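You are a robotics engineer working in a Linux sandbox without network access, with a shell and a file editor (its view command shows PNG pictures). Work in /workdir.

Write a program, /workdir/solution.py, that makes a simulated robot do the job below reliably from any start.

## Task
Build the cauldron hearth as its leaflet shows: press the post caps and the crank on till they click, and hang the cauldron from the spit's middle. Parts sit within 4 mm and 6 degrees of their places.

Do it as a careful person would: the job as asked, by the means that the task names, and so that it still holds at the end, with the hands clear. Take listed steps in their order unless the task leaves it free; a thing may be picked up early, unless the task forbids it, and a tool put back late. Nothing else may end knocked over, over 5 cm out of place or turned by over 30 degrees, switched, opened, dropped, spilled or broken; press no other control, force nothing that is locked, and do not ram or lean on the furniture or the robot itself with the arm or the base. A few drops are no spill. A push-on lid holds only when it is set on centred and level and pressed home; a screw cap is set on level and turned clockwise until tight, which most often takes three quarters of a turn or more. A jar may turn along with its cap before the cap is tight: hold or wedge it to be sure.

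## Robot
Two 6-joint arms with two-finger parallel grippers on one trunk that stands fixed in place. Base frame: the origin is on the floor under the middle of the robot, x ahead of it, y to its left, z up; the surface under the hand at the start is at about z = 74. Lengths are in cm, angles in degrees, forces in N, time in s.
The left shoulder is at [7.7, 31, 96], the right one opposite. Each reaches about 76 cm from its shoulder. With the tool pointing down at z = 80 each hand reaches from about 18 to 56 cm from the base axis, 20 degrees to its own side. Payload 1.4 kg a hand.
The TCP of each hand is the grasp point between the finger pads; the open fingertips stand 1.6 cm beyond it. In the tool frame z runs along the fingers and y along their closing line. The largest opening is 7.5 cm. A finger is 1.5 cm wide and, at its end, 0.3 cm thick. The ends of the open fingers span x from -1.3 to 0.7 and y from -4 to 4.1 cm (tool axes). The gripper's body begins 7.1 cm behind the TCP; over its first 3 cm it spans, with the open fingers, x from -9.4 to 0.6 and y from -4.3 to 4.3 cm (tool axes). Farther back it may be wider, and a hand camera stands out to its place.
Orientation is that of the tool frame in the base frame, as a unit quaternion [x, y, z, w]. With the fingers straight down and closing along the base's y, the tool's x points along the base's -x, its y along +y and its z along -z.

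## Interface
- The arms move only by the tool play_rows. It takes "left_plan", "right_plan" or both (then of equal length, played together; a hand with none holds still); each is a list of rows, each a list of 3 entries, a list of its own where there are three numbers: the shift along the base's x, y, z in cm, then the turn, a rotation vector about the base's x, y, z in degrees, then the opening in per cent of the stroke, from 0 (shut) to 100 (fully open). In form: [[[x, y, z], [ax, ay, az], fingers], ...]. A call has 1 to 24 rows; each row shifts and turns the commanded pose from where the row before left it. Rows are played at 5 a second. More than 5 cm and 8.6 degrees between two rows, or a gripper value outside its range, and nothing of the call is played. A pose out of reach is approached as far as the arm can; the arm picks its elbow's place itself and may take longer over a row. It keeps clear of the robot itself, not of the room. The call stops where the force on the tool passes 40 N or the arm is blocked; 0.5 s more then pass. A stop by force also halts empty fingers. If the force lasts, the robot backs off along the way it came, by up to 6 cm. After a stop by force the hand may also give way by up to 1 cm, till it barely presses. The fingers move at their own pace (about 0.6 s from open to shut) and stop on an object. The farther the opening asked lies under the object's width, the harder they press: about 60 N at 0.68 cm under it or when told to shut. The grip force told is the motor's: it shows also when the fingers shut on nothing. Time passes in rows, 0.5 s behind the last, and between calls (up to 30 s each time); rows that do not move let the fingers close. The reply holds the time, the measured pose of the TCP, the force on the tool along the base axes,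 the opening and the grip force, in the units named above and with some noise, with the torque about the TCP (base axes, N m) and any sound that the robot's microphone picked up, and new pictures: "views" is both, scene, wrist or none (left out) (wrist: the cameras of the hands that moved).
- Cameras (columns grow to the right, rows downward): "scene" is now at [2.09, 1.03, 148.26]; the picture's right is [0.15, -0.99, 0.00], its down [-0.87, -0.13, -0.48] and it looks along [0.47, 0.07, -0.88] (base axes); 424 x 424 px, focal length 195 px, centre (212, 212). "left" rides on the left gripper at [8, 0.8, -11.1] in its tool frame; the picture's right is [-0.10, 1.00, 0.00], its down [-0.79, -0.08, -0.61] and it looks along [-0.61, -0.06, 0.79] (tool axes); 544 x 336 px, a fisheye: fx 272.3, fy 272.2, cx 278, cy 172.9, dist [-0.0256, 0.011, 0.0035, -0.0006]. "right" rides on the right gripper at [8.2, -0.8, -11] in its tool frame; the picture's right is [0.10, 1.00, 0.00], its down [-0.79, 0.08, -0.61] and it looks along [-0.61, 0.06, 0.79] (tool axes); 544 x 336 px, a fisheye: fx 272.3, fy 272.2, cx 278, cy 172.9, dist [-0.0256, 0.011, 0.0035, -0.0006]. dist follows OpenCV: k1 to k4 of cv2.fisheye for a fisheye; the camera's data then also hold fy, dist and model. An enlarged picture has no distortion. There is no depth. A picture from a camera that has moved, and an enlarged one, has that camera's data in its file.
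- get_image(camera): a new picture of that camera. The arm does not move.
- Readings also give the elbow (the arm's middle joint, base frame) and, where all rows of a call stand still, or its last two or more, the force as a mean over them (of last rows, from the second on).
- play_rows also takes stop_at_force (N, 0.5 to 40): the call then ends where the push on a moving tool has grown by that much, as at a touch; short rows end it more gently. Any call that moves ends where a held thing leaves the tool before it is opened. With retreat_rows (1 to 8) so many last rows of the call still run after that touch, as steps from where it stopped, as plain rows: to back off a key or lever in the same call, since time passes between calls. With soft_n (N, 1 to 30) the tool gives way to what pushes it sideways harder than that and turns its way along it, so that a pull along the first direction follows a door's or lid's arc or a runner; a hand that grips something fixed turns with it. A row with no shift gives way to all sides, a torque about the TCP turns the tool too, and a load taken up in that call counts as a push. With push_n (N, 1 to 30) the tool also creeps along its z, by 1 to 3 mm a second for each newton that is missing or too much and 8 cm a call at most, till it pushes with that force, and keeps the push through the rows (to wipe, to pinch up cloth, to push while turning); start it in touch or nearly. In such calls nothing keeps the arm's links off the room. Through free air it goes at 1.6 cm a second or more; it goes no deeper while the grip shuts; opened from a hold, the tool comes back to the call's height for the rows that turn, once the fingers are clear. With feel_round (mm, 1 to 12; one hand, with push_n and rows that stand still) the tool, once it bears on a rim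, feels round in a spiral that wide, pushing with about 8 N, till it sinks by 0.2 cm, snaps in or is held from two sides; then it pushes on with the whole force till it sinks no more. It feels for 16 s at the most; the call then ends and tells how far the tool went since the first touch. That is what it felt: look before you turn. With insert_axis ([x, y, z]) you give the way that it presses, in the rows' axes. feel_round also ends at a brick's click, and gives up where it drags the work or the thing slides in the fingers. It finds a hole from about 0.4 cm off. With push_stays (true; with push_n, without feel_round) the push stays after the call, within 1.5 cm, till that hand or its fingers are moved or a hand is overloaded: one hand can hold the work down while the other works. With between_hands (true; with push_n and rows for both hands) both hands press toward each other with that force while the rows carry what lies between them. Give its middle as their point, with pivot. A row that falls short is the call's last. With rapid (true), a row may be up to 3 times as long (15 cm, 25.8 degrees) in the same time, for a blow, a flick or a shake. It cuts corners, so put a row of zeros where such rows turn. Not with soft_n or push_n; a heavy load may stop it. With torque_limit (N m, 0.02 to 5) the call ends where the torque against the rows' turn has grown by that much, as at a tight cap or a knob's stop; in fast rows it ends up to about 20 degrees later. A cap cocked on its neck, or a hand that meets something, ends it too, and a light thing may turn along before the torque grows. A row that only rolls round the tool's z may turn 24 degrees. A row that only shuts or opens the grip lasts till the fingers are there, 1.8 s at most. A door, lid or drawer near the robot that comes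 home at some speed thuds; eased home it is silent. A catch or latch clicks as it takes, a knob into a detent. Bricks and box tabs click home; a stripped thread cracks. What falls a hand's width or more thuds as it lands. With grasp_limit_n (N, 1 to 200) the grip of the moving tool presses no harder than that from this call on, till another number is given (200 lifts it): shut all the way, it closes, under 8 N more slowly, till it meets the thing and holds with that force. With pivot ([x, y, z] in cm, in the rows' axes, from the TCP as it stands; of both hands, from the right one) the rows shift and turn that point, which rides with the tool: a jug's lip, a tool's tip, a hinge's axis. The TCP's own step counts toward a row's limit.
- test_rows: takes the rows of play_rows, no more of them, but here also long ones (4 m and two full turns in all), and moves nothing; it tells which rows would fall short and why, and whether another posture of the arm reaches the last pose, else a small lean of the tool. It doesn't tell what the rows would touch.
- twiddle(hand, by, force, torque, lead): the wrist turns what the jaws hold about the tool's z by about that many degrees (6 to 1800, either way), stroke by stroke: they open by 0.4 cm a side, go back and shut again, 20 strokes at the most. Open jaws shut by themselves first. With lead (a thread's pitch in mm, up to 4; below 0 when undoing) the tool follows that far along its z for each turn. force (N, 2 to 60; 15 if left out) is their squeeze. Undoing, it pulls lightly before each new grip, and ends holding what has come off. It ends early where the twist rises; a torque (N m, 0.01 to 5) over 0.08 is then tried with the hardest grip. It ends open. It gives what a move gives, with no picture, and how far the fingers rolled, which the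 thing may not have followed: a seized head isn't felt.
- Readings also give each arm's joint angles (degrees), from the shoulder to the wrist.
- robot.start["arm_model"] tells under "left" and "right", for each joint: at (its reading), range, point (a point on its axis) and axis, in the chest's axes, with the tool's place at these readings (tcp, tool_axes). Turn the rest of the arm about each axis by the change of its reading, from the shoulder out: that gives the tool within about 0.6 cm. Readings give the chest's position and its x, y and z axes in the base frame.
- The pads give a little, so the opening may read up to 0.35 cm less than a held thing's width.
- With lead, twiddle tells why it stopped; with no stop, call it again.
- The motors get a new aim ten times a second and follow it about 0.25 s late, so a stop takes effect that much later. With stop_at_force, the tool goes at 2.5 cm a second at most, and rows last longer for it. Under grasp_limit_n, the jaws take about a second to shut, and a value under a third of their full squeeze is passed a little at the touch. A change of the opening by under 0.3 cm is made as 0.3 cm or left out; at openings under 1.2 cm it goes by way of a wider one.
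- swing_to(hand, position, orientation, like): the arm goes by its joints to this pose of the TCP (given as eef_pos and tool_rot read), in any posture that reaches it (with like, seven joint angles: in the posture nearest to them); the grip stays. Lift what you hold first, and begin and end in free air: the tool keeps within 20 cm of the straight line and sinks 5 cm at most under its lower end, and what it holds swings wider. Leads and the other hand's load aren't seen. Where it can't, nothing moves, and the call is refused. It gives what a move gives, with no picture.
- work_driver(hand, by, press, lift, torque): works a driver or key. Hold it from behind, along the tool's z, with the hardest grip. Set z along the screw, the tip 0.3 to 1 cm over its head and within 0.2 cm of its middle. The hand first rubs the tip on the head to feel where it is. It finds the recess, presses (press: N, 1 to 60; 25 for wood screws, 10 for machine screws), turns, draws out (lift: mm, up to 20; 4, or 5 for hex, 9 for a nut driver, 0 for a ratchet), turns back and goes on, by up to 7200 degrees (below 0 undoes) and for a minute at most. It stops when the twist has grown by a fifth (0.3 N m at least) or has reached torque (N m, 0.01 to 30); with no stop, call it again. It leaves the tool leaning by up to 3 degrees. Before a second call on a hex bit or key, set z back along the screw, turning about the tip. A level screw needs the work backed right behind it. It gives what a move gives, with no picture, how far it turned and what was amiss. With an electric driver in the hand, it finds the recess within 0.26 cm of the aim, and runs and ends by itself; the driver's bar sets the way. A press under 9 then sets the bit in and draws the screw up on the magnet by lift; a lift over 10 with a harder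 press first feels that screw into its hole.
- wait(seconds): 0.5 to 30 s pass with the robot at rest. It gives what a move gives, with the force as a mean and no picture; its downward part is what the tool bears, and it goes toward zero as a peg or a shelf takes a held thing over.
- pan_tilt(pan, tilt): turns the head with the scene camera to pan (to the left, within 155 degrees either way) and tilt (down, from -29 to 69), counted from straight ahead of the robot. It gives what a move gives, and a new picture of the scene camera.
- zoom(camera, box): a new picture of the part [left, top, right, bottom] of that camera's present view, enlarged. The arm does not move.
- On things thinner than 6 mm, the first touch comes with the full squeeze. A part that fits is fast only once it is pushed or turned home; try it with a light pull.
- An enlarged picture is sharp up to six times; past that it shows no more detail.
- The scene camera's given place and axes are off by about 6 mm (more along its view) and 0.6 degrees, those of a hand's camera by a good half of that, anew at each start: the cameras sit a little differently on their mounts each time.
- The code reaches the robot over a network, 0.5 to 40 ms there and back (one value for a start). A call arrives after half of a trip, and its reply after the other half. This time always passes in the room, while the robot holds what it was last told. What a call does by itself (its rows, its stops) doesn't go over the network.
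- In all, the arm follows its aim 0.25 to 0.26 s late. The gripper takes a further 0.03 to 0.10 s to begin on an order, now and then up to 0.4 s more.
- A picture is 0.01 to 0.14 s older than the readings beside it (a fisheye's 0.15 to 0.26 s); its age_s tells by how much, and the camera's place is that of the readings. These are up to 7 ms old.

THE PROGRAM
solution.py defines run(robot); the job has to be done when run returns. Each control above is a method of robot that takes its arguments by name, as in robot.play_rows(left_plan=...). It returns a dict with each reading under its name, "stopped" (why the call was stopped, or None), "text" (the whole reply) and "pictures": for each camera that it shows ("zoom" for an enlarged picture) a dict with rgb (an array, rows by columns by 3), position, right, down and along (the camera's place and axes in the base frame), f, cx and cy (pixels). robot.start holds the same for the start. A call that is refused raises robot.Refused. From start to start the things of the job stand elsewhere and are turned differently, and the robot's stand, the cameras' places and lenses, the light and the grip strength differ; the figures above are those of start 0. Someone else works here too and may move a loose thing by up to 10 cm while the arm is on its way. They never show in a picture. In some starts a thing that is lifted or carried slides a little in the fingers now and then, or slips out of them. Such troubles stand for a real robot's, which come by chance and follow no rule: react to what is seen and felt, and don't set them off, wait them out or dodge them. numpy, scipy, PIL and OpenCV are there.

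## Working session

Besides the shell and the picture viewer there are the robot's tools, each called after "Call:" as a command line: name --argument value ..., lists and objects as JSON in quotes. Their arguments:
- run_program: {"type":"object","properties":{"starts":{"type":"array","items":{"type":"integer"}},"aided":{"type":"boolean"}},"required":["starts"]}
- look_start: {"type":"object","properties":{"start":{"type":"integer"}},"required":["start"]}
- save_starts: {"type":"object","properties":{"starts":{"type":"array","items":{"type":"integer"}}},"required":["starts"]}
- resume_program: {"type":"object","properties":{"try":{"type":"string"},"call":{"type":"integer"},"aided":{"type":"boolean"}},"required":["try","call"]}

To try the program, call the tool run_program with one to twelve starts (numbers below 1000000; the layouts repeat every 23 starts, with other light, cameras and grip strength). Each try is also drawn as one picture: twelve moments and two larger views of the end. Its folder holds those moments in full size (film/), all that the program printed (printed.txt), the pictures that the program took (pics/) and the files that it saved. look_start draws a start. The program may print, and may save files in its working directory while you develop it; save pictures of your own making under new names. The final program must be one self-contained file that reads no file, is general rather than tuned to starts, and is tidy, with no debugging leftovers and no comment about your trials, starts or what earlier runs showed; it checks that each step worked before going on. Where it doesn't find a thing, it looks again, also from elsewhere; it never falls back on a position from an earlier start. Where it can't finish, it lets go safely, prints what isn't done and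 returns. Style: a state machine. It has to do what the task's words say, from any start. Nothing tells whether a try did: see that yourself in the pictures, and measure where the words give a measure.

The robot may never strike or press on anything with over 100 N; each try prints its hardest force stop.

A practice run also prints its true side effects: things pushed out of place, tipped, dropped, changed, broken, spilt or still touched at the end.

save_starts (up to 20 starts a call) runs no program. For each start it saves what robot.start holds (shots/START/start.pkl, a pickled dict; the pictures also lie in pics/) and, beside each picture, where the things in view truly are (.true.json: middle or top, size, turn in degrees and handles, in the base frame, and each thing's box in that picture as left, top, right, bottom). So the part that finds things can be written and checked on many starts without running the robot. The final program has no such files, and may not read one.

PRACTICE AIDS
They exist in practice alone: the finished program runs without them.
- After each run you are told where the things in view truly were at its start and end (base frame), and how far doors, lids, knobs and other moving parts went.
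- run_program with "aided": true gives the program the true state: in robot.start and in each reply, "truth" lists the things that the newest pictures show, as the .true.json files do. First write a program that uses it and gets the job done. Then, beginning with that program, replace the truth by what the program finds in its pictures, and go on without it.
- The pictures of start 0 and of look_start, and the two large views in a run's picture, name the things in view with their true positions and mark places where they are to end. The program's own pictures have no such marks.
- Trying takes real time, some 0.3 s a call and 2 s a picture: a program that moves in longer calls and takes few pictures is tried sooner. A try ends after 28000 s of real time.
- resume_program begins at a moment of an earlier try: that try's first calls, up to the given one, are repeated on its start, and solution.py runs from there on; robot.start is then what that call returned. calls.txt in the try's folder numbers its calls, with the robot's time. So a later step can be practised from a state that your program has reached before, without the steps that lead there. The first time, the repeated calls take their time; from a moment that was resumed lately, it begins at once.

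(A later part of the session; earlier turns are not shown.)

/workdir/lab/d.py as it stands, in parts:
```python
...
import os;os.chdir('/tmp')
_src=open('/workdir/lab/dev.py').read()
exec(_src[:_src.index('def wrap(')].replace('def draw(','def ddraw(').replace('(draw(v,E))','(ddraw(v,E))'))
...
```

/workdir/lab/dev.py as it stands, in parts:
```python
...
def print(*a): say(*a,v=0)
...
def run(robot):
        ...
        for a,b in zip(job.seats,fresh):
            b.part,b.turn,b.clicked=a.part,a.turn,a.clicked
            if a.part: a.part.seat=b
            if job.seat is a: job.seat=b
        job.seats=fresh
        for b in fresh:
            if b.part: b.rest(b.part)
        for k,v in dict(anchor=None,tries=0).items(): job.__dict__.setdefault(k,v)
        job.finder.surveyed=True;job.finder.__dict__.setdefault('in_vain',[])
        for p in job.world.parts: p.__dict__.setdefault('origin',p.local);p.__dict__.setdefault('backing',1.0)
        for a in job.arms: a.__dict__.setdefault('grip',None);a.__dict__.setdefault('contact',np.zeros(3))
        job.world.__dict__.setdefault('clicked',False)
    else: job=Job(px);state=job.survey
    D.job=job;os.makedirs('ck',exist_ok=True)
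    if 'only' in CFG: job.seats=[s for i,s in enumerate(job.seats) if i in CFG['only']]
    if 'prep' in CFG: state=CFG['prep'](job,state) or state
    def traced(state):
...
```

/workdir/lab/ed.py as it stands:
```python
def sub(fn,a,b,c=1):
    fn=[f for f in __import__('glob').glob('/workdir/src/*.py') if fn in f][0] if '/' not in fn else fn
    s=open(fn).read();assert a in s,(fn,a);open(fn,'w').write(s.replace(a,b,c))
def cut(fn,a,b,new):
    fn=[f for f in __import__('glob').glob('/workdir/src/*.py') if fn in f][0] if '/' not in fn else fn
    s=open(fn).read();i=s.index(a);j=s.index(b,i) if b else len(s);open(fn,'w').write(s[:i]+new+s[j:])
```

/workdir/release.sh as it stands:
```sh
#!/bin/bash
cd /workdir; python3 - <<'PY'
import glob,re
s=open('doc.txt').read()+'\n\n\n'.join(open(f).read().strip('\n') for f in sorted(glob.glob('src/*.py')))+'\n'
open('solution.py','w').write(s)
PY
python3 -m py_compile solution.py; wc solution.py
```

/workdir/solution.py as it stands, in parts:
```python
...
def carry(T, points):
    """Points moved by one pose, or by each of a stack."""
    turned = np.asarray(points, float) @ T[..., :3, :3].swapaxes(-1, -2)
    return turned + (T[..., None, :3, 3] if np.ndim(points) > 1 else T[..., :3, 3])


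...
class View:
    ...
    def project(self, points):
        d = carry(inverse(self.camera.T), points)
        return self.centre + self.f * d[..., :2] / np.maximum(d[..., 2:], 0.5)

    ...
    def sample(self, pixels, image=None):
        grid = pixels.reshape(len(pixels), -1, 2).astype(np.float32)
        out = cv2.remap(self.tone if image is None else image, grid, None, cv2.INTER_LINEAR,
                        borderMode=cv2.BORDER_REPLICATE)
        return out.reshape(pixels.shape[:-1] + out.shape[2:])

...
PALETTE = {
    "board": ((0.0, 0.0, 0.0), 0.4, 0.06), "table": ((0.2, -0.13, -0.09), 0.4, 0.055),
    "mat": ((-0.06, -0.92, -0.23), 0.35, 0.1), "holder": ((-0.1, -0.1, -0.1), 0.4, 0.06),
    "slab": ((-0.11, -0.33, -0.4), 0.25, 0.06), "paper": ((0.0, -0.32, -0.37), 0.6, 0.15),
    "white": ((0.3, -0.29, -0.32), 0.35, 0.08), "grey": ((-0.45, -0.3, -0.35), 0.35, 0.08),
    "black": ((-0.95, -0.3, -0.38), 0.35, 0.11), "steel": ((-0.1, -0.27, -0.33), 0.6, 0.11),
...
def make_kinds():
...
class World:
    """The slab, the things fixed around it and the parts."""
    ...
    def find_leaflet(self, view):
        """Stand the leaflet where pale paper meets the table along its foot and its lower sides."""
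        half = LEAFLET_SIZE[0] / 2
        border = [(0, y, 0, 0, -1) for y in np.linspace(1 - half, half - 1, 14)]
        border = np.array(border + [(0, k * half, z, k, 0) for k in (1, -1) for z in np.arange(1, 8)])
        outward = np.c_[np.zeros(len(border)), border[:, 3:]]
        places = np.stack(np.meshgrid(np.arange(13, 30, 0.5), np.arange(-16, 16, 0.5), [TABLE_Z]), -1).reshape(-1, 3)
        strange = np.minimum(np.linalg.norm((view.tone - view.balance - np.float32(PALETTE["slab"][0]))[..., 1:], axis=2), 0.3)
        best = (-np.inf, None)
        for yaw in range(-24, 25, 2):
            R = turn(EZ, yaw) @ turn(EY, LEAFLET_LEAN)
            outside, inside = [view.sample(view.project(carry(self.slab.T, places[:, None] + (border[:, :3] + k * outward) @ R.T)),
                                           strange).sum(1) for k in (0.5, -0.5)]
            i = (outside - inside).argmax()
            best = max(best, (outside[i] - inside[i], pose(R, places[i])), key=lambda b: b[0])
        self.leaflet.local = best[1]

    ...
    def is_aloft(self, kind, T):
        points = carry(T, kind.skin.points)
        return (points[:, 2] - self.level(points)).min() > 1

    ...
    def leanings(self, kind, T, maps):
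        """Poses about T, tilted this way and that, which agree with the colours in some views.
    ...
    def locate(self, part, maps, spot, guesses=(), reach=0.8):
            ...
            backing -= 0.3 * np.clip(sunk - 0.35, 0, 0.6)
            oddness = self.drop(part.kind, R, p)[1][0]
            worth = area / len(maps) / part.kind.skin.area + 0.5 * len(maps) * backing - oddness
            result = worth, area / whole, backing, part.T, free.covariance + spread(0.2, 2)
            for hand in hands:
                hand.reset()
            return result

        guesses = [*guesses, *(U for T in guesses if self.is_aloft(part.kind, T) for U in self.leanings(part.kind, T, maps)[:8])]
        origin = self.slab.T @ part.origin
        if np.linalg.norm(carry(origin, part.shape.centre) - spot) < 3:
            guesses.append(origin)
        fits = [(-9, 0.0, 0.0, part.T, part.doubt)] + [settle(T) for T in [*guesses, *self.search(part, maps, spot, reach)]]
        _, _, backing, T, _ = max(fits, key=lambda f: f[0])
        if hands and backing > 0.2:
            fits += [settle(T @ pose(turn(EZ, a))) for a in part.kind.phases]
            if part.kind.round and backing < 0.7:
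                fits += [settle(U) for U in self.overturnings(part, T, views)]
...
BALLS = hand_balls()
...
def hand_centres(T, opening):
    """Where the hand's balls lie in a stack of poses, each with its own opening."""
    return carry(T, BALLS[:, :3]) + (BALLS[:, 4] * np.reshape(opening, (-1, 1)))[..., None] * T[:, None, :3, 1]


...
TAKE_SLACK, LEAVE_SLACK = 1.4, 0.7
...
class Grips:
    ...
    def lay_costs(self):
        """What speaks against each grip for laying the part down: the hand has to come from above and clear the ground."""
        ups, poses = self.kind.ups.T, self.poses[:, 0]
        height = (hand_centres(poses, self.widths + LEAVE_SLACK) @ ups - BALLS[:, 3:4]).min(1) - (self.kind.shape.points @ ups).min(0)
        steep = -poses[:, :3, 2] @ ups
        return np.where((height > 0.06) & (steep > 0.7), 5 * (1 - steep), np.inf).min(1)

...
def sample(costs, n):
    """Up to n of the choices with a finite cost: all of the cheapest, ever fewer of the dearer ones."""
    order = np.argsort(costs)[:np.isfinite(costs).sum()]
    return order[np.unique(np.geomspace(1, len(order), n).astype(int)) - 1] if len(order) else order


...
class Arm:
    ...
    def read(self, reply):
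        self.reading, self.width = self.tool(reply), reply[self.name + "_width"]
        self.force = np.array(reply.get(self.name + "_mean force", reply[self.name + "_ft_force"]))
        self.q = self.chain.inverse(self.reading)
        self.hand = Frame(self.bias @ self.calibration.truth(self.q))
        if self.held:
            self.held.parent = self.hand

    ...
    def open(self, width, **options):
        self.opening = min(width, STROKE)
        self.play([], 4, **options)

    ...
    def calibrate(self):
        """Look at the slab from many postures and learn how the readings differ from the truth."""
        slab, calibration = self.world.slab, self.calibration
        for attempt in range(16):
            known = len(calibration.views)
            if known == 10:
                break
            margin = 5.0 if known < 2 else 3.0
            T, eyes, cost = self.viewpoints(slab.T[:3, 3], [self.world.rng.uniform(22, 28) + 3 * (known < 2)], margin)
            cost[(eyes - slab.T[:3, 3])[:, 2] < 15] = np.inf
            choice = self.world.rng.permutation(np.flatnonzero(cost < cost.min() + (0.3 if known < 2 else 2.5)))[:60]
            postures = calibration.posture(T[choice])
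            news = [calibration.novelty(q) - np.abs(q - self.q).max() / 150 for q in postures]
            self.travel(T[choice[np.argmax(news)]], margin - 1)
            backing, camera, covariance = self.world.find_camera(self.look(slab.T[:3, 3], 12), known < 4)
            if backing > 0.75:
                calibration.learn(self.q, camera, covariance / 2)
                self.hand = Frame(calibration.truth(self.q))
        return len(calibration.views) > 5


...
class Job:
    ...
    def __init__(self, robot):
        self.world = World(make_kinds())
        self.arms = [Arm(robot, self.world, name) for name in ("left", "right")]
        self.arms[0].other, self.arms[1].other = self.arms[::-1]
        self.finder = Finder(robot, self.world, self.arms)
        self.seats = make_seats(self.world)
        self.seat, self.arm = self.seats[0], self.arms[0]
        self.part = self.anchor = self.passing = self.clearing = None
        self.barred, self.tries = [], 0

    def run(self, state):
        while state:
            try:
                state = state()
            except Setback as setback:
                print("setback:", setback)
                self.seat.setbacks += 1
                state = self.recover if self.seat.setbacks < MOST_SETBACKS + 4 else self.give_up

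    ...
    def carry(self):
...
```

```bash
cd /workdir; cat src/10_geometry.py src/20_vision.py src/25_colour.py
```

```text
# ---------------------------------------------------------------- geometry

EX, EY, EZ = np.eye(3)


def unit(v):
    v = np.asarray(v, float)
    return v / np.maximum(np.linalg.norm(v, axis=-1, keepdims=True), 1e-12)


def turn(axis, degrees):
    return cv2.Rodrigues(unit(axis) * np.radians(degrees))[0]


def rotvec(R):
    return Rotation.from_matrix(R).as_rotvec()


def turn_onto(a, b):
    """The shortest rotation that takes direction a to direction b."""
    a, b = unit(a), unit(b)
    axis = np.cross(a, b)
    if np.linalg.norm(axis) < 1e-9:
        axis = np.cross(a, EX if abs(a[0]) < 0.9 else EY)
    return turn(axis, angle(a, b))


def angle(a, b):
    return float(np.degrees(np.arccos(np.clip(unit(a) @ unit(b), -1, 1))))


def pose(R=np.eye(3), p=(0, 0, 0)):
    """One pose, or a stack of them."""
    T = np.zeros((np.shape(R)[:-2] or np.shape(p)[:-1]) + (4, 4))
    T[..., :3, :3], T[..., :3, 3], T[..., 3, 3] = R, p, 1
    return T


def shift(*p):
    return pose(p=np.ravel(p))


def inverse(T):
    R = T[..., :3, :3].swapaxes(-1, -2)
    return pose(R, -(R @ T[..., :3, 3:])[..., 0])


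def carry(T, points):
    """Points moved by one pose, or by each of a stack."""
    turned = np.asarray(points, float) @ T[..., :3, :3].swapaxes(-1, -2)
    return turned + (T[..., None, :3, 3] if np.ndim(points) > 1 else T[..., :3, 3])


def twist(A, B):
    """Shift (cm) and turn (radians) that take pose B to pose A, in the outer axes."""
    return np.r_[A[:3, 3] - B[:3, 3], rotvec(A[:3, :3] @ B[:3, :3].T)]


def nudge(T, x):
    return pose(cv2.Rodrigues(np.array(x[3:], float))[0] @ T[:3, :3], T[:3, 3] + x[:3])


def gap(A, B):
    """Distance (cm) and angle (degrees) between two poses."""
    x = twist(A, B)
    return float(np.linalg.norm(x[:3])), float(np.degrees(np.linalg.norm(x[3:])))


def spread(cm, degrees, axes=None):
    """Covariance of a pose; either figure may be given for each of the three axes."""
    sigma = np.r_[np.broadcast_to(cm, 3), np.radians(np.broadcast_to(degrees, 3))]
    M = np.kron(np.eye(2), np.eye(3) if axes is None else axes)
    return (M * sigma ** 2) @ M.T


def about(covariance, lever):
    """Covariance of a pose that lies so far from the point about which it may turn."""
    M = np.eye(6)
    M[:3, 3:] = np.cross(np.eye(3), lever).T
    return M @ covariance @ M.T


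class Solid:
    """A convex piece of a shape."""

    def __init__(self, points, colour):
        hull = ConvexHull(points)
        self.colour = colour
        self.points = hull.points[hull.vertices]
        _, first, face = np.unique(np.round(hull.equations, 3) + 0.0, axis=0,
                                   return_index=True, return_inverse=True)
        face = face.ravel()
        self.planes = hull.equations[first]
        self.centre = (self.points.min(0) + self.points.max(0)) / 2
        self.radius = np.linalg.norm(self.points - self.centre, axis=1).max()
        edges = []
        for f, neighbours in enumerate(hull.neighbors):
            for k, g in enumerate(neighbours):
                if f < g and face[f] != face[g]:
                    a, b = hull.points[np.delete(hull.simplices[f], k)]
                    edges += pieces(a, b, hull.equations[f, :3], hull.equations[g, :3])
        self.edges = np.array(edges)
        self.triangles, self.normals = hull.points[hull.simplices], hull.equations[:, :3]


def pieces(a, b, n0, n1):
    """An edge with its two face normals, cut into lengths of 3 cm at most."""
    ends = np.linspace(a, b, int(np.linalg.norm(np.subtract(b, a)) / 3) + 2)
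    return [np.array([p, q, n0, n1], float) for p, q in zip(ends, ends[1:])]


def circle(radius, z=0.0, n=24, centre=(0, 0), phase=0.0):
    a = np.radians(phase) + np.arange(n) * 2 * np.pi / n
    return np.c_[centre[0] + radius * np.cos(a), centre[1] + radius * np.sin(a), np.full(n, z)]


def rectangle(x, y, z, centre=(0, 0)):
    return np.array([[centre[0] + i * x / 2, centre[1] + j * y / 2, z]
                     for i, j in ((1, 1), (-1, 1), (-1, -1), (1, -1))])


def directions(n):
    """Unit vectors spread evenly over the sphere."""
    k = np.arange(n) + 0.5
    z, a = 1 - 2 * k / n, k * np.pi * (3 - 5 ** 0.5)
    return np.c_[np.sqrt(1 - z * z) * np.cos(a), np.sqrt(1 - z * z) * np.sin(a), z]


def box(x, y, z, colour, T=None):
    """A block between the given limits on each axis."""
    corners = [[i, j, k] for i in x for j in y for k in z]
    return Solid(carry(pose() if T is None else T, corners), colour)


def prism(outline, z, colour, T=None):
    """A convex outline in the xy plane, drawn out between two heights."""
    return Solid(carry(pose() if T is None else T, [[*p[:2], k] for p in outline for k in z]), colour)


def band(profile, colour, n=24):
    """A ring about z in n pieces, from the (radius, z) pairs of its section."""
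    circles = np.array([circle(r, z, n) for r, z in profile])
    return [Solid(circles[:, [i - 1, i]].reshape(-1, 3), colour) for i in range(n)]


def lathe(profile, colour, T=None, n=24):
    """A body of revolution about z, from (radius, z) pairs."""
    points = np.vstack([circle(r, z, n) if r else [[0, 0, z]] for r, z in profile])
    return Solid(carry(pose() if T is None else T, points), colour)


def ball(radius, height, centre, colour, n=16):
    a = np.linspace(0, np.pi, n // 2 + 1)
    profile = [(round(radius * np.sin(t), 9), height * np.cos(t)) for t in a]
    return lathe(profile, colour, shift(centre), n)


def rod(a, b, radius, colour, n=16):
    d = np.subtract(b, a)
    return lathe([(radius, 0), (radius, np.linalg.norm(d))], colour, pose(turn_onto(EZ, d), a), n)


OUTLINE, RIM, JOINT = range(3)


def mark(points, normal=EZ, kind=RIM, closed=True):
    """Lines on a face: the rim of a hole (listed anticlockwise) or a dark joint."""
    points = list(points)
    ends = zip(points, points[1:] + points[:1] if closed else points[1:])
    return [(e, kind) for a, b in ends for e in pieces(a, b, normal, normal)]


class Shape:
    """Convex pieces and the lines drawn on them."""

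    def __init__(self, solids, marks=()):
        self.solids = solids
        self.points = np.vstack([s.points for s in solids])
        self.centre = (self.points.min(0) + self.points.max(0)) / 2
        self.radius = np.linalg.norm(self.points - self.centre, axis=1).max()
        edges = np.concatenate([s.edges for s in solids])
        middle, n0, n1 = edges[:, :2].mean(1), edges[:, 2], edges[:, 3]
        bare = np.minimum(self.distance(middle + 0.03 * n0 - 0.01 * n1, 0.1),
                          self.distance(middle + 0.03 * n1 - 0.01 * n0, 0.1)) > 0
        self.edges = np.concatenate([edges[bare]] + [e[None] for e, _ in marks])
        self.kind = np.array([OUTLINE] * bare.sum() + [k for _, k in marks])
        self.sharp = (self.edges[:, 2] * self.edges[:, 3]).sum(1) < 0.6

    def surface(self, spacing):
        """Points about evenly spread over the outside, their normals, colours and the area of each."""
        triangles = np.concatenate([s.triangles for s in self.solids])
        normals = np.concatenate([s.normals for s in self.solids])
        colours = np.array([s.colour for s in self.solids for _ in s.normals])
        sides = triangles[:, 1:] - triangles[:, :1]
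        total = np.cumsum(np.linalg.norm(np.cross(sides[:, 0], sides[:, 1]), axis=1) / 2)
        k = np.searchsorted(total, np.arange(0.5, total[-1] / spacing ** 2 - 0.5) * spacing ** 2)
        u = np.outer(np.arange(len(k)), (0.7548777, 0.5698403)) % 1
        u = np.where(u.sum(1, keepdims=True) > 1, 1 - u, u)
        points = triangles[k, 0] + (u[:, :, None] * sides[k]).sum(1)
        bare = self.distance(points + 0.02 * normals[k], 0.1) > 0
        return points[bare], normals[k][bare], colours[k][bare], spacing ** 2

    @cached_property
    def dots(self):
        """Points that stand for the shape in tests of clearance."""
        points, _, _, area = self.surface(0.5)
        return self.surface(max(0.25, np.sqrt(len(points) * area / 3000)))[0]

    def blocks(self, eye, points, margin=0.0):
        """Which sight lines from eye to the points (in the shape's frame) pass through it."""
        length = np.linalg.norm(points - eye, axis=1)
        rays = (points - eye) / length[:, None]
        length = length - 0.04 - 2 * margin
        hit = np.zeros(len(points), bool)
        for s in self.solids:
            to = s.centre - eye
            along = rays @ to
            reach = s.radius + margin
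            near = np.flatnonzero(~hit & (to @ to - along ** 2 < reach ** 2) & (along - reach < length))
            if len(near):
                height = s.planes[:, :3] @ eye + s.planes[:, 3] - margin + 0.01
                slope = rays[near] @ s.planes[:, :3].T
                t = -height / np.where(np.abs(slope) < 1e-9, 1e-9, slope)
                enter = np.where(slope < 0, t, 0).max(1)
                leave = np.where(slope >= 0, t, np.inf).min(1)
                hit[near] = enter < np.minimum(leave, length[near])
        return hit

    def distance(self, points, limit=2.0):
        """About how far each point (in the shape's frame) lies outside it, up to a limit."""
        best = np.full(len(points), limit)
        close = np.flatnonzero(((points - self.centre) ** 2).sum(1) < (self.radius + limit) ** 2)
        for s in self.solids if len(close) else ():
            near = close[((points[close] - s.centre) ** 2).sum(1) < (s.radius + limit) ** 2]
            if len(near):
                d = (points[near] @ s.planes[:, :3].T + s.planes[:, 3]).max(1)
                best[near] = np.minimum(best[near], d)
        return best


class Frame:
    """A pose, perhaps riding on another one, with the shape that sits there."""

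    def __init__(self, T, parent=None, shape=None, margin=0.0):
        self.local, self.parent, self.shape, self.margin = T, parent, shape, margin

    @property
    def T(self):
        return self.local if self.parent is None else self.parent.T @ self.local

    @T.setter
    def T(self, T):
        self.local = T if self.parent is None else inverse(self.parent.T) @ T

    def attach(self, parent):
        T = self.T
        self.parent = parent
        self.T = T

    def rides_on(self, other):
        return self is other or (self.parent is not None and self.parent.rides_on(other))


# ---------------------------------------------------------------- fitting shapes to pictures

# Log colour is split into brightness and two tints; tints count more, as shadows leave them alone.
TINTS = np.array([[1 / 3, 1 / 3, 1 / 3], [1.6, -1.6, 0], [0, 1.3, -1.3]], np.float32)
# How far (cm) a body's whole outline may seem swollen or shrunk by gloss and blur.
OUTLINE_DOUBT = 0.008


class View:
    """An enlarged (pinhole) picture, the frame of its camera and the pieces of the robot that may show in it."""

    def __init__(self, source, picture, camera, screens=()):
        self.source, self.camera, self.screens = source, camera, list(screens)
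        self.balance = self.doubt = None
        self.rgb = np.asarray(picture["rgb"])
        self.f = picture["f"]
        self.centre = np.array([picture["cx"], picture["cy"]]) - 0.5
        self.size = np.array(self.rgb.shape[1::-1])
        smooth = cv2.GaussianBlur(self.rgb.astype(np.float32), (0, 0), 0.8)
        self.tone = np.log(smooth + 14) @ TINTS.T

    @cached_property
    def light(self):
        """The picture in linear light, in which blur doesn't shift an edge toward its dark side."""
        return cv2.GaussianBlur((self.rgb / np.float32(255)) ** 2.2, (0, 0), 0.7)

    def project(self, points):
        d = carry(inverse(self.camera.T), points)
        return self.centre + self.f * d[..., :2] / np.maximum(d[..., 2:], 0.5)

    def rays(self, pixels):
        d = np.c_[(np.atleast_2d(pixels) - self.centre) / self.f, np.ones(len(np.atleast_2d(pixels)))]
        return unit(d @ self.camera.T[:3, :3].T)

    def at_height(self, pixels, z):
        eye, d = self.camera.T[:3, 3], self.rays(pixels)
        return eye + d * ((z - eye[2]) / d[:, 2])[:, None]

    def holds(self, pixels, border=0):
        return np.all((pixels >= border) & (pixels <= self.size - 1 - border), axis=-1)

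    def sample(self, pixels, image=None):
        grid = pixels.reshape(len(pixels), -1, 2).astype(np.float32)
        out = cv2.remap(self.tone if image is None else image, grid, None, cv2.INTER_LINEAR,
                        borderMode=cv2.BORDER_REPLICATE)
        return out.reshape(pixels.shape[:-1] + out.shape[2:])

    def hidden(self, points, bodies):
        hit = np.zeros(len(points), bool)
        eye = self.camera.T[:3, 3]
        length = np.linalg.norm(points - eye, axis=1)
        rays = (points - eye) / length[:, None]
        for body in bodies + self.screens:
            T, reach = body.T, body.shape.radius + body.margin
            to = carry(T, body.shape.centre) - eye
            along = rays @ to
            near = np.flatnonzero(~hit & (to @ to - along ** 2 < reach ** 2) & (along - reach < length))
            if len(near):
                back = inverse(T)
                hit[near] = body.shape.blocks(carry(back, eye), carry(back, points[near]), body.margin)
        return hit


class Edges:
    """Points on the edges of a body that a view should show."""

    def __init__(self, view, body, others, most=260):
        self.view, self.body = view, body
        shape, T = body.shape, body.T
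        e = shape.edges
        eye = carry(inverse(T), view.camera.T[:3, 3])
        facing = (unit(eye - e[:, 0])[:, None] * e[:, 2:]).sum(2)
        contour = (facing[:, 0] > 0) != (facing[:, 1] > 0)
        drawn = shape.sharp | (shape.kind != OUTLINE)
        chosen = np.flatnonzero(contour | (drawn & (facing.min(1) > 0.15)))
        ends = view.project(carry(T, e[chosen, :2]))
        length = np.linalg.norm(ends[:, 1] - ends[:, 0], axis=1)
        length *= view.holds(ends, -60).any(1) & (length < 900)
        total = np.cumsum(length)
        self.step = max(3.0, length.sum() / most)
        at = np.arange(self.step / 2, length.sum(), self.step)
        k = np.minimum(np.searchsorted(total, at), len(total) - 1)
        part = ((total[k] - at) / length[k])[:, None]
        index = chosen[k]
        points = e[index, 0] * part + e[index, 1] * (1 - part)
        sight = unit(points - eye)
        outward = unit(e[index, 2] + e[index, 3])
        across = unit(np.cross(sight, e[index, 1] - e[index, 0]))
        across *= np.where(contour[index] & ((across * outward).sum(1) < 0), -1, 1)[:, None]
        smooth = contour[index] & ~shape.sharp[index]
        across[smooth] = unit(outward - sight * (outward * sight).sum(1, keepdims=True))[smooth]
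        world = carry(T, points)
        keep = view.holds(view.project(world), 3)
        self.framed = int(keep.sum())
        keep[keep] = ~shape.blocks(eye, points[keep])
        self.own = int(keep.sum())
        keep[keep] = ~view.hidden(world[keep], [b for b in others if b is not body])
        self.points, self.across = points[keep], across[keep]
        self.kind, self.contour = shape.kind[index][keep], contour[index][keep]
        self.main = self.contour | (self.kind != OUTLINE)
        self.place()

    def __len__(self):
        return len(self.points)

    def place(self):
        """Project the points and the directions across their edges."""
        T = self.body.T
        self.world = carry(T, self.points)
        self.pixels = self.view.project(self.world)
        along = np.cross(self.across @ T[:3, :3].T, unit(self.world - self.view.camera.T[:3, 3]))
        self.tangent = unit(self.view.project(self.world + 0.01 * along) - self.pixels)
        normal = self.tangent[:, ::-1] * [1, -1]
        outward = self.view.project(self.world + 0.01 * self.across @ T[:3, :3].T) - self.pixels
        self.normal = normal * np.sign((normal * outward).sum(1, keepdims=True))

    def profile(self, pixels, reach, image=None):
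        """The picture, pixel by pixel across each point's edge."""
        steps = np.arange(-reach, reach + 1)[None, :, None, None]
        side = np.array([-1.5, 0, 1.5])[None, None, :, None]
        grid = pixels[:, None, None] + steps * self.normal[:, None, None] + side * self.tangent[:, None, None]
        return self.view.sample(grid, image).mean(2)

    def steepest(self, pixels):
        """How far from these pixels the light changes fastest."""
        light, steps = self.profile(pixels, 3, self.view.light), np.arange(-2.5, 3)
        change = (light[:, 5] - light[:, 1]) / (light.mean(1) + 0.003) ** 2
        slope = np.maximum((np.diff(light, axis=1) * change[:, None]).sum(2), 0) ** 2 * np.exp(-steps ** 2 / 24)
        return slope @ steps / (slope.sum(1) + 1e-12)

    def response(self, pixels, reach):
        """How much the picture looks like each point's edge, pixel by pixel across it."""
        tone = self.profile(pixels, reach + 4)
        out = np.linalg.norm(tone[:, 5:-3] - tone[:, 3:-5], axis=2)
        joint = self.kind == JOINT
        if joint.any():
            grey = tone[joint, :, 0]
            middle = (grey[:, 3:-5] + 2 * grey[:, 4:-4] + grey[:, 5:-3]) / 4
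            sides = (grey[:, :-8] + grey[:, 1:-7] + grey[:, 7:-1] + grey[:, 8:]) / 4
            out[joint] = 1.5 * np.maximum(sides - middle, 0)
        return out

    def measure(self, reach):
        """Pick for each point the likeliest edge within reach; note where and how clear it is."""
        r = self.response(self.pixels, reach + 1)
        mid = r[:, 1:-1]
        peak = (mid >= r[:, :-2]) & (mid > r[:, 2:])
        steps = np.arange(-reach, reach + 1)
        worth = peak * mid / (mid + 0.2) * np.exp(-0.5 * (steps / (0.6 * reach)) ** 2)
        k = worth.argmax(1)
        i = np.arange(len(k))
        a, b, c = r[i, k], r[i, k + 1], r[i, k + 2]
        offset = steps[k] + np.clip(0.5 * (a - c) / np.minimum(a - 2 * b + c, -1e-6), -0.5, 0.5)
        offset += self.steepest(self.pixels + offset[:, None] * self.normal) * (self.kind != JOINT)
        self.found = self.pixels + offset[:, None] * self.normal
        self.clear = np.clip((b - 0.035) / 0.09, 0, 1) * (worth[i, k] > 0)
        self.weight = self.clear * worth[i, k] / (worth.sum(1) + 1e-6) * np.where(self.main, 1.0, 0.4)

    def miss(self):
        return ((self.pixels - self.found) * self.normal).sum(1)

    def pull(self):
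        """How each point's miss grows as the point moves in the room."""
        C = self.view.camera.T
        d = carry(inverse(C), self.world)
        n = self.normal
        g = np.c_[n, -(n * d[:, :2]).sum(1) / d[:, 2]] * (self.view.f / d[:, 2:])
        return g @ C[:3, :3].T

    def scale(self):
        """Pixels to the centimetre where the points are."""
        return self.view.f / np.linalg.norm(self.world.mean(0) - self.view.camera.T[:3, 3])

    def borne_out(self, cm=0.035):
        """How well each point lies on an edge of the picture, give or take so much."""
        return self.clear * np.exp(-0.5 * (self.miss() / max(1.3, cm * self.scale())) ** 2)

    def support(self, cm=0.035):
        """The share of the outline, rims and joints that is borne out."""
        return float(self.borne_out(cm)[self.main].mean()) if self.main.sum() > 3 else 0.0

    def evidence(self, flip):
        """Of the edges that a flip of the body would take elsewhere, the length borne out less that which isn't."""
        telltale = self.main & (np.abs(self.body.shape.distance(carry(flip, self.points), 0.3)) > 0.15)
        return (self.borne_out()[telltale] - 0.55).sum() * self.step / self.scale()


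def support(edges, cm=0.035):
    """The support of one body in several views, each counted by how much of it shows there."""
    return float(np.average([e.support(cm) for e in edges], weights=[len(e) + 1e-6 for e in edges]))


class Free:
    """A frame that a fit may move, with the covariance (in its parent's axes) that it has beforehand."""

    def __init__(self, frame, covariance):
        self.frame, self.mean, self.covariance = frame, frame.local.copy(), covariance
        self.axes = np.kron(np.eye(2), np.eye(3) if frame.parent is None else frame.parent.T[:3, :3])
        self.prior = np.linalg.inv(self.axes @ covariance @ self.axes.T)

    def centre(self):
        return self.mean if self.frame.parent is None else self.frame.parent.T @ self.mean

    def reset(self):
        self.frame.local = self.mean.copy()

    def surprise(self):
        """The square of how many standard deviations it has been moved."""
        x = twist(self.frame.T, self.centre())
        return x @ self.prior @ x


def fit(sights, free, others, reaches=(10, 7, 5, 3, 3), most=260):
    """Move the free frames till the bodies' edges lie on those of the pictures.

    sights are (view, body) pairs; others are the bodies that may stand in front.
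    Returns the edges of each sight; each Free gets the covariance that is left."""
    size = 6 * len(free)
    edges = []
    for reach in reaches:
        edges = [Edges(view, body, others, most) for view, body in sights]
        seen = [e for e in edges if len(e)]
        for e in seen:
            e.measure(reach)
        for _ in range(3 if free else 0):
            H, b = np.zeros((size, size)), np.zeros(size)
            for i, v in enumerate(free):
                s = slice(6 * i, 6 * i + 6)
                H[s, s] = v.prior
                b[s] = v.prior @ twist(v.frame.T, v.centre())
            for e in seen:
                miss, pull = e.miss(), e.pull()
                J = np.zeros((len(e), size))
                for i, v in enumerate(free):
                    sign = int(e.body.rides_on(v.frame)) - int(e.view.camera.rides_on(v.frame))
                    if sign:
                        J[:, 6 * i:6 * i + 6] = sign * np.c_[pull, np.cross(e.world - v.frame.T[:3, 3], pull)]
                noise = 0.5 + 0.25 * reach
                w = e.weight / (1 + (miss / (0.2 + 0.3 * reach)) ** 2) ** 2 / noise ** 2 * min(1, e.step / 8)
                swelling = e.contour * np.linalg.norm(pull, axis=1) * OUTLINE_DOUBT
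                shared = w * swelling / np.sqrt(1 + w @ swelling ** 2)
                H += (J.T * w) @ J - np.outer(shared @ J, shared @ J)
                b += J.T @ (w * miss) - (shared @ J) * (shared @ miss)
            C = np.linalg.inv(H)
            x = -C @ b
            for i, v in enumerate(free):
                s = slice(6 * i, 6 * i + 6)
                v.frame.T, v.covariance = nudge(v.frame.T, x[s]), v.axes.T @ C[s, s] @ v.axes
            for e in seen:
                e.place()
    return edges


def best_shift(edges, reach):
    """The shift (pixels) within reach that lays all these edges of one view on the picture's."""
    edges = [e for e in edges if len(e)]
    if not edges:
        return np.zeros(2)
    view = edges[0].view
    scale = max(1, int(np.ceil(reach / 9)))
    tone = cv2.GaussianBlur(view.tone, (0, 0), 0.6 * scale)
    du = cv2.Sobel(tone, -1, 1, 0, ksize=1) * scale
    dv = cv2.Sobel(tone, -1, 0, 1, ksize=1) * scale
    groove = cv2.GaussianBlur(tone[..., 0], (0, 0), 2 * scale) - tone[..., 0]
    steps = np.arange(-9, 10) * scale
    shifts = np.stack(np.meshgrid(steps, steps), -1).reshape(-1, 2)
    score = np.zeros(len(shifts))
    for e in edges:
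        grid, n = e.pixels[:, None] + shifts, e.normal[:, None, None]
        a, b = view.sample(grid, du), view.sample(grid, dv)
        across = np.linalg.norm(a * n[..., 0] + b * n[..., 1], axis=2)
        along = np.linalg.norm(a * n[..., 1] - b * n[..., 0], axis=2)
        r = np.maximum(np.where(e.kind[:, None] == JOINT, 3 * view.sample(grid, groove), across - along), 0)
        score += e.step * (r / (r + 0.15)).sum(0)
    score *= np.exp(-0.5 * (shifts ** 2).sum(1) / (2.0 * reach) ** 2)
    return shifts[score.argmax()].astype(float)


def take_shift(edges, pixels, free):
    """Move one free frame, as its prior likes best, so that these edges shift by so many pixels."""
    e = max(edges, key=len)
    if not len(e):
        return
    C = e.view.camera.T
    point = e.world.mean(0)
    d = carry(inverse(C), point)
    g = np.c_[np.eye(2), -d[:2] / d[2]] * e.view.f / d[2] @ C[:3, :3].T
    J = np.c_[g, np.cross(point - free.frame.T[:3, 3], g)] * (1 if e.body.rides_on(free.frame) else -1)
    P = np.linalg.inv(free.prior)
    free.frame.T = nudge(free.frame.T, P @ J.T @ np.linalg.solve(J @ P @ J.T + np.eye(2), pixels))


# ---------------------------------------------------------------- finding shapes by their colours

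# Tone of each material as against the board's, then its spread in brightness and in tint.
PALETTE = {
    "board": ((0.0, 0.0, 0.0), 0.4, 0.06), "table": ((0.2, -0.13, -0.09), 0.4, 0.055),
    "mat": ((-0.06, -0.92, -0.23), 0.35, 0.1), "holder": ((-0.1, -0.1, -0.1), 0.4, 0.06),
    "slab": ((-0.11, -0.33, -0.4), 0.25, 0.06), "paper": ((0.0, -0.32, -0.37), 0.6, 0.15),
    "white": ((0.3, -0.29, -0.32), 0.35, 0.08), "grey": ((-0.45, -0.3, -0.35), 0.35, 0.08),
    "black": ((-0.95, -0.3, -0.38), 0.35, 0.11), "steel": ((-0.1, -0.27, -0.33), 0.6, 0.11),
    "brass": ((-0.38, 0.05, 0.48), 0.45, 0.18), "copper": ((-0.43, 0.46, 0.13), 0.4, 0.14),
    "red": ((-0.42, 0.95, -0.22), 0.45, 0.26), "orange": ((-0.22, 0.58, 0.5), 0.4, 0.22),
    "bark": ((-0.55, -0.01, -0.18), 0.3, 0.07), "wood": ((-0.62, 0.25, 0.05), 0.35, 0.1),
    "brew": ((-0.36, -1.29, 1.05), 0.4, 0.3)}
GROUNDS = ("board", "table", "mat")
BEARINGS = directions(160)


class Skin:
    """Points on a shape, and the area that each stands for as seen from each bearing."""

    def __init__(self, shape):
        points, _, _, area = shape.surface(0.3)
        self.points, normals, self.colours, area = shape.surface(np.sqrt(len(points) * area / 260))
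        self.palette = sorted(set(self.colours))
        self.shown = np.array([area * np.maximum(normals @ d, 0) * ~shape.blocks(100 * d, self.points + 0.03 * normals)
                               for d in BEARINGS], np.float32)
        self.area = float(np.median(self.shown.sum(1)))


class Colours:
    """For each pixel of a view, how much more it looks like a given material than like its ground."""

    def __init__(self, view, bodies, slab):
        self.view = view
        self.tone = view.tone[::2, ::2] - view.balance
        self.ground = np.max([self.likeness(c) for c in GROUNDS], axis=0) + 0.003
        self.ground = np.maximum(self.ground, self.likeness("slab") * self.cover(slab, slab.shape.solids[:1]))
        self.known = np.zeros_like(self.ground)
        for body in bodies + view.screens:
            for colour in {s.colour for s in body.shape.solids}:
                cover = self.cover(body, [s for s in body.shape.solids if s.colour == colour])
                if cover.any():
                    self.known = np.maximum(self.known, cv2.dilate(cover, np.ones((5, 5))) * 4 * self.likeness(colour))
        self.maps = {}

    def likeness(self, colour):
        mean, light, tint = PALETTE[colour]
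        z = (self.tone - np.float32(mean)) / np.float32([light, tint, tint])
        return (1 + (z * z).sum(2) / 6) ** -4.5 * np.float32(0.06 / tint)

    def cover(self, body, solids):
        mask = np.zeros(self.tone.shape[:2], np.uint8)
        back = inverse(self.view.camera.T) @ body.T
        for solid in solids:
            d = carry(back, solid.points)
            d = d[d[:, 2] > 1]
            if len(d) > 2:
                pixels = (self.view.centre + self.view.f * d[:, :2] / d[:, 2:]) / 2
                cv2.fillConvexPoly(mask, cv2.convexHull(np.round(pixels).astype(np.int32)), 1)
        return mask

    def odds(self, colour, blur=0):
        if (colour, blur) not in self.maps:
            if blur:
                out = cv2.GaussianBlur(self.odds(colour), (0, 0), blur / 2)
            else:
                own = self.likeness(colour)
                out = (own - self.ground) / (own + self.ground + self.known)
            self.maps[colour, blur] = out
        return self.maps[colour, blur]

    def score(self, skin, R, p, blur=0.0):
        """For each pose, the area (cm2) that looks as it should less the area that doesn't, and all that shows."""
        C = self.view.camera.T
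        to_eye = C[:3, 3] - p
        shown = skin.shown[((np.einsum("nij,ni->nj", R, to_eye) - skin.points.mean(0)) @ BEARINGS.T).argmax(1)]
        d = (skin.points @ (C[:3, :3].T @ R).transpose(0, 2, 1) - (to_eye @ C[:3, :3])[:, None]).astype(np.float32)
        pixels = (np.float32(self.view.centre) + np.float32(self.view.f) * d[..., :2] / np.maximum(d[..., 2:], 1)) / 2
        blur = round(blur * self.view.f / np.linalg.norm(to_eye[0]) / 2) * 2
        total = np.zeros(len(p))
        for colour in skin.palette:
            k = skin.colours == colour
            odds = cv2.remap(self.odds(colour, blur), pixels[:, k], None, cv2.INTER_LINEAR)
            total += (odds * shown[:, k]).sum(1)
        return total, shown.sum(1)

    def spots(self, colour, z, area):
        """Patches of a colour that are about as large as the given area, as points at height z."""
        mask = (self.odds(colour, 3) > 0.25).astype(np.uint8)
        _, _, stats, centres = cv2.connectedComponentsWithStats(cv2.morphologyEx(mask, cv2.MORPH_CLOSE, np.ones((3, 3))))
        if len(centres) < 2:
            return []
        points = self.view.at_height(2 * centres[1:], z)
        size = stats[1:, 4] * (2 * np.linalg.norm(points - self.view.camera.T[:3, 3], axis=1) / self.view.f) ** 2 / area
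        return [(min(s, 1 / s), p) for s, p in zip(size, points) if 0.06 < s < 4]
```

```bash
cd /workdir; cat > /tmp/e2.py <<'EOF'
exec(open('/workdir/lab/ed.py').read())
sub('20_','        self.framed = int(keep.sum())\n','')
sub('60_','for attempt in range(16):','for _ in range(16):')
sub('35_','''        strange = np.minimum(np.linalg.norm((view.tone - view.balance - np.float32(PALETTE["slab"][0]))[..., 1:], axis=2), 0.3)
''','''        tints = (view.tone - view.balance - np.float32(PALETTE["slab"][0]))[..., 1:]
        strange = np.minimum(np.linalg.norm(tints, axis=2), 0.3)
''')
sub('35_','''            outside, inside = [view.sample(view.project(carry(self.slab.T, places[:, None] + (border[:, :3] + k * outward) @ R.T)),
                                           strange).sum(1) for k in (0.5, -0.5)]
''','''            rims = [carry(self.slab.T, places[:, None] + (border[:, :3] + k * outward) @ R.T) for k in (0.5, -0.5)]
            outside, inside = [view.sample(view.project(rim), strange).sum(1) for rim in rims]
''')
sub('35_','''        guesses = [*guesses, *(U for T in guesses if self.is_aloft(part.kind, T) for U in self.leanings(part.kind, T, maps)[:8])]
''','''        aloft = [T for T in guesses if self.is_aloft(part.kind, T)]
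        guesses = [*guesses, *(U for T in aloft for U in self.leanings(part.kind, T, maps)[:8])]
''')
sub('55_','''        height = (hand_centres(poses, self.widths + LEAVE_SLACK) @ ups - BALLS[:, 3:4]).min(1) - (self.kind.shape.points @ ups).min(0)
''','''        lowest = (hand_centres(poses, self.widths + LEAVE_SLACK) @ ups - BALLS[:, 3:4]).min(1)
        height = lowest - (self.kind.shape.points @ ups).min(0)
''')
sub('80_','''        self.world = World(make_kinds())
''','''        self.robot, self.world = robot, World(make_kinds())
''')
sub('80_','''            except Setback as setback:
''','''            except (Setback, self.robot.Refused, np.linalg.LinAlgError) as setback:
''')
sub('/workdir/lab/dev.py',"job.finder.surveyed=True;","job.robot=px;job.finder.surveyed=True;")
s=open('/workdir/doc.txt').read();open('/workdir/doc.txt','w').write(s.rstrip('\n')+'\n\n')
EOF
python3 /tmp/e2.py; ./release.sh; python3 lab/unused.py; python3 -c "
import solution,time;t=time.time();solution.make_kinds();print(time.time()-t)"; cp solution.py old/release_1.py
```

```text
  3000  18379 148770 solution.py
long lines []
1.2665390968322754
```

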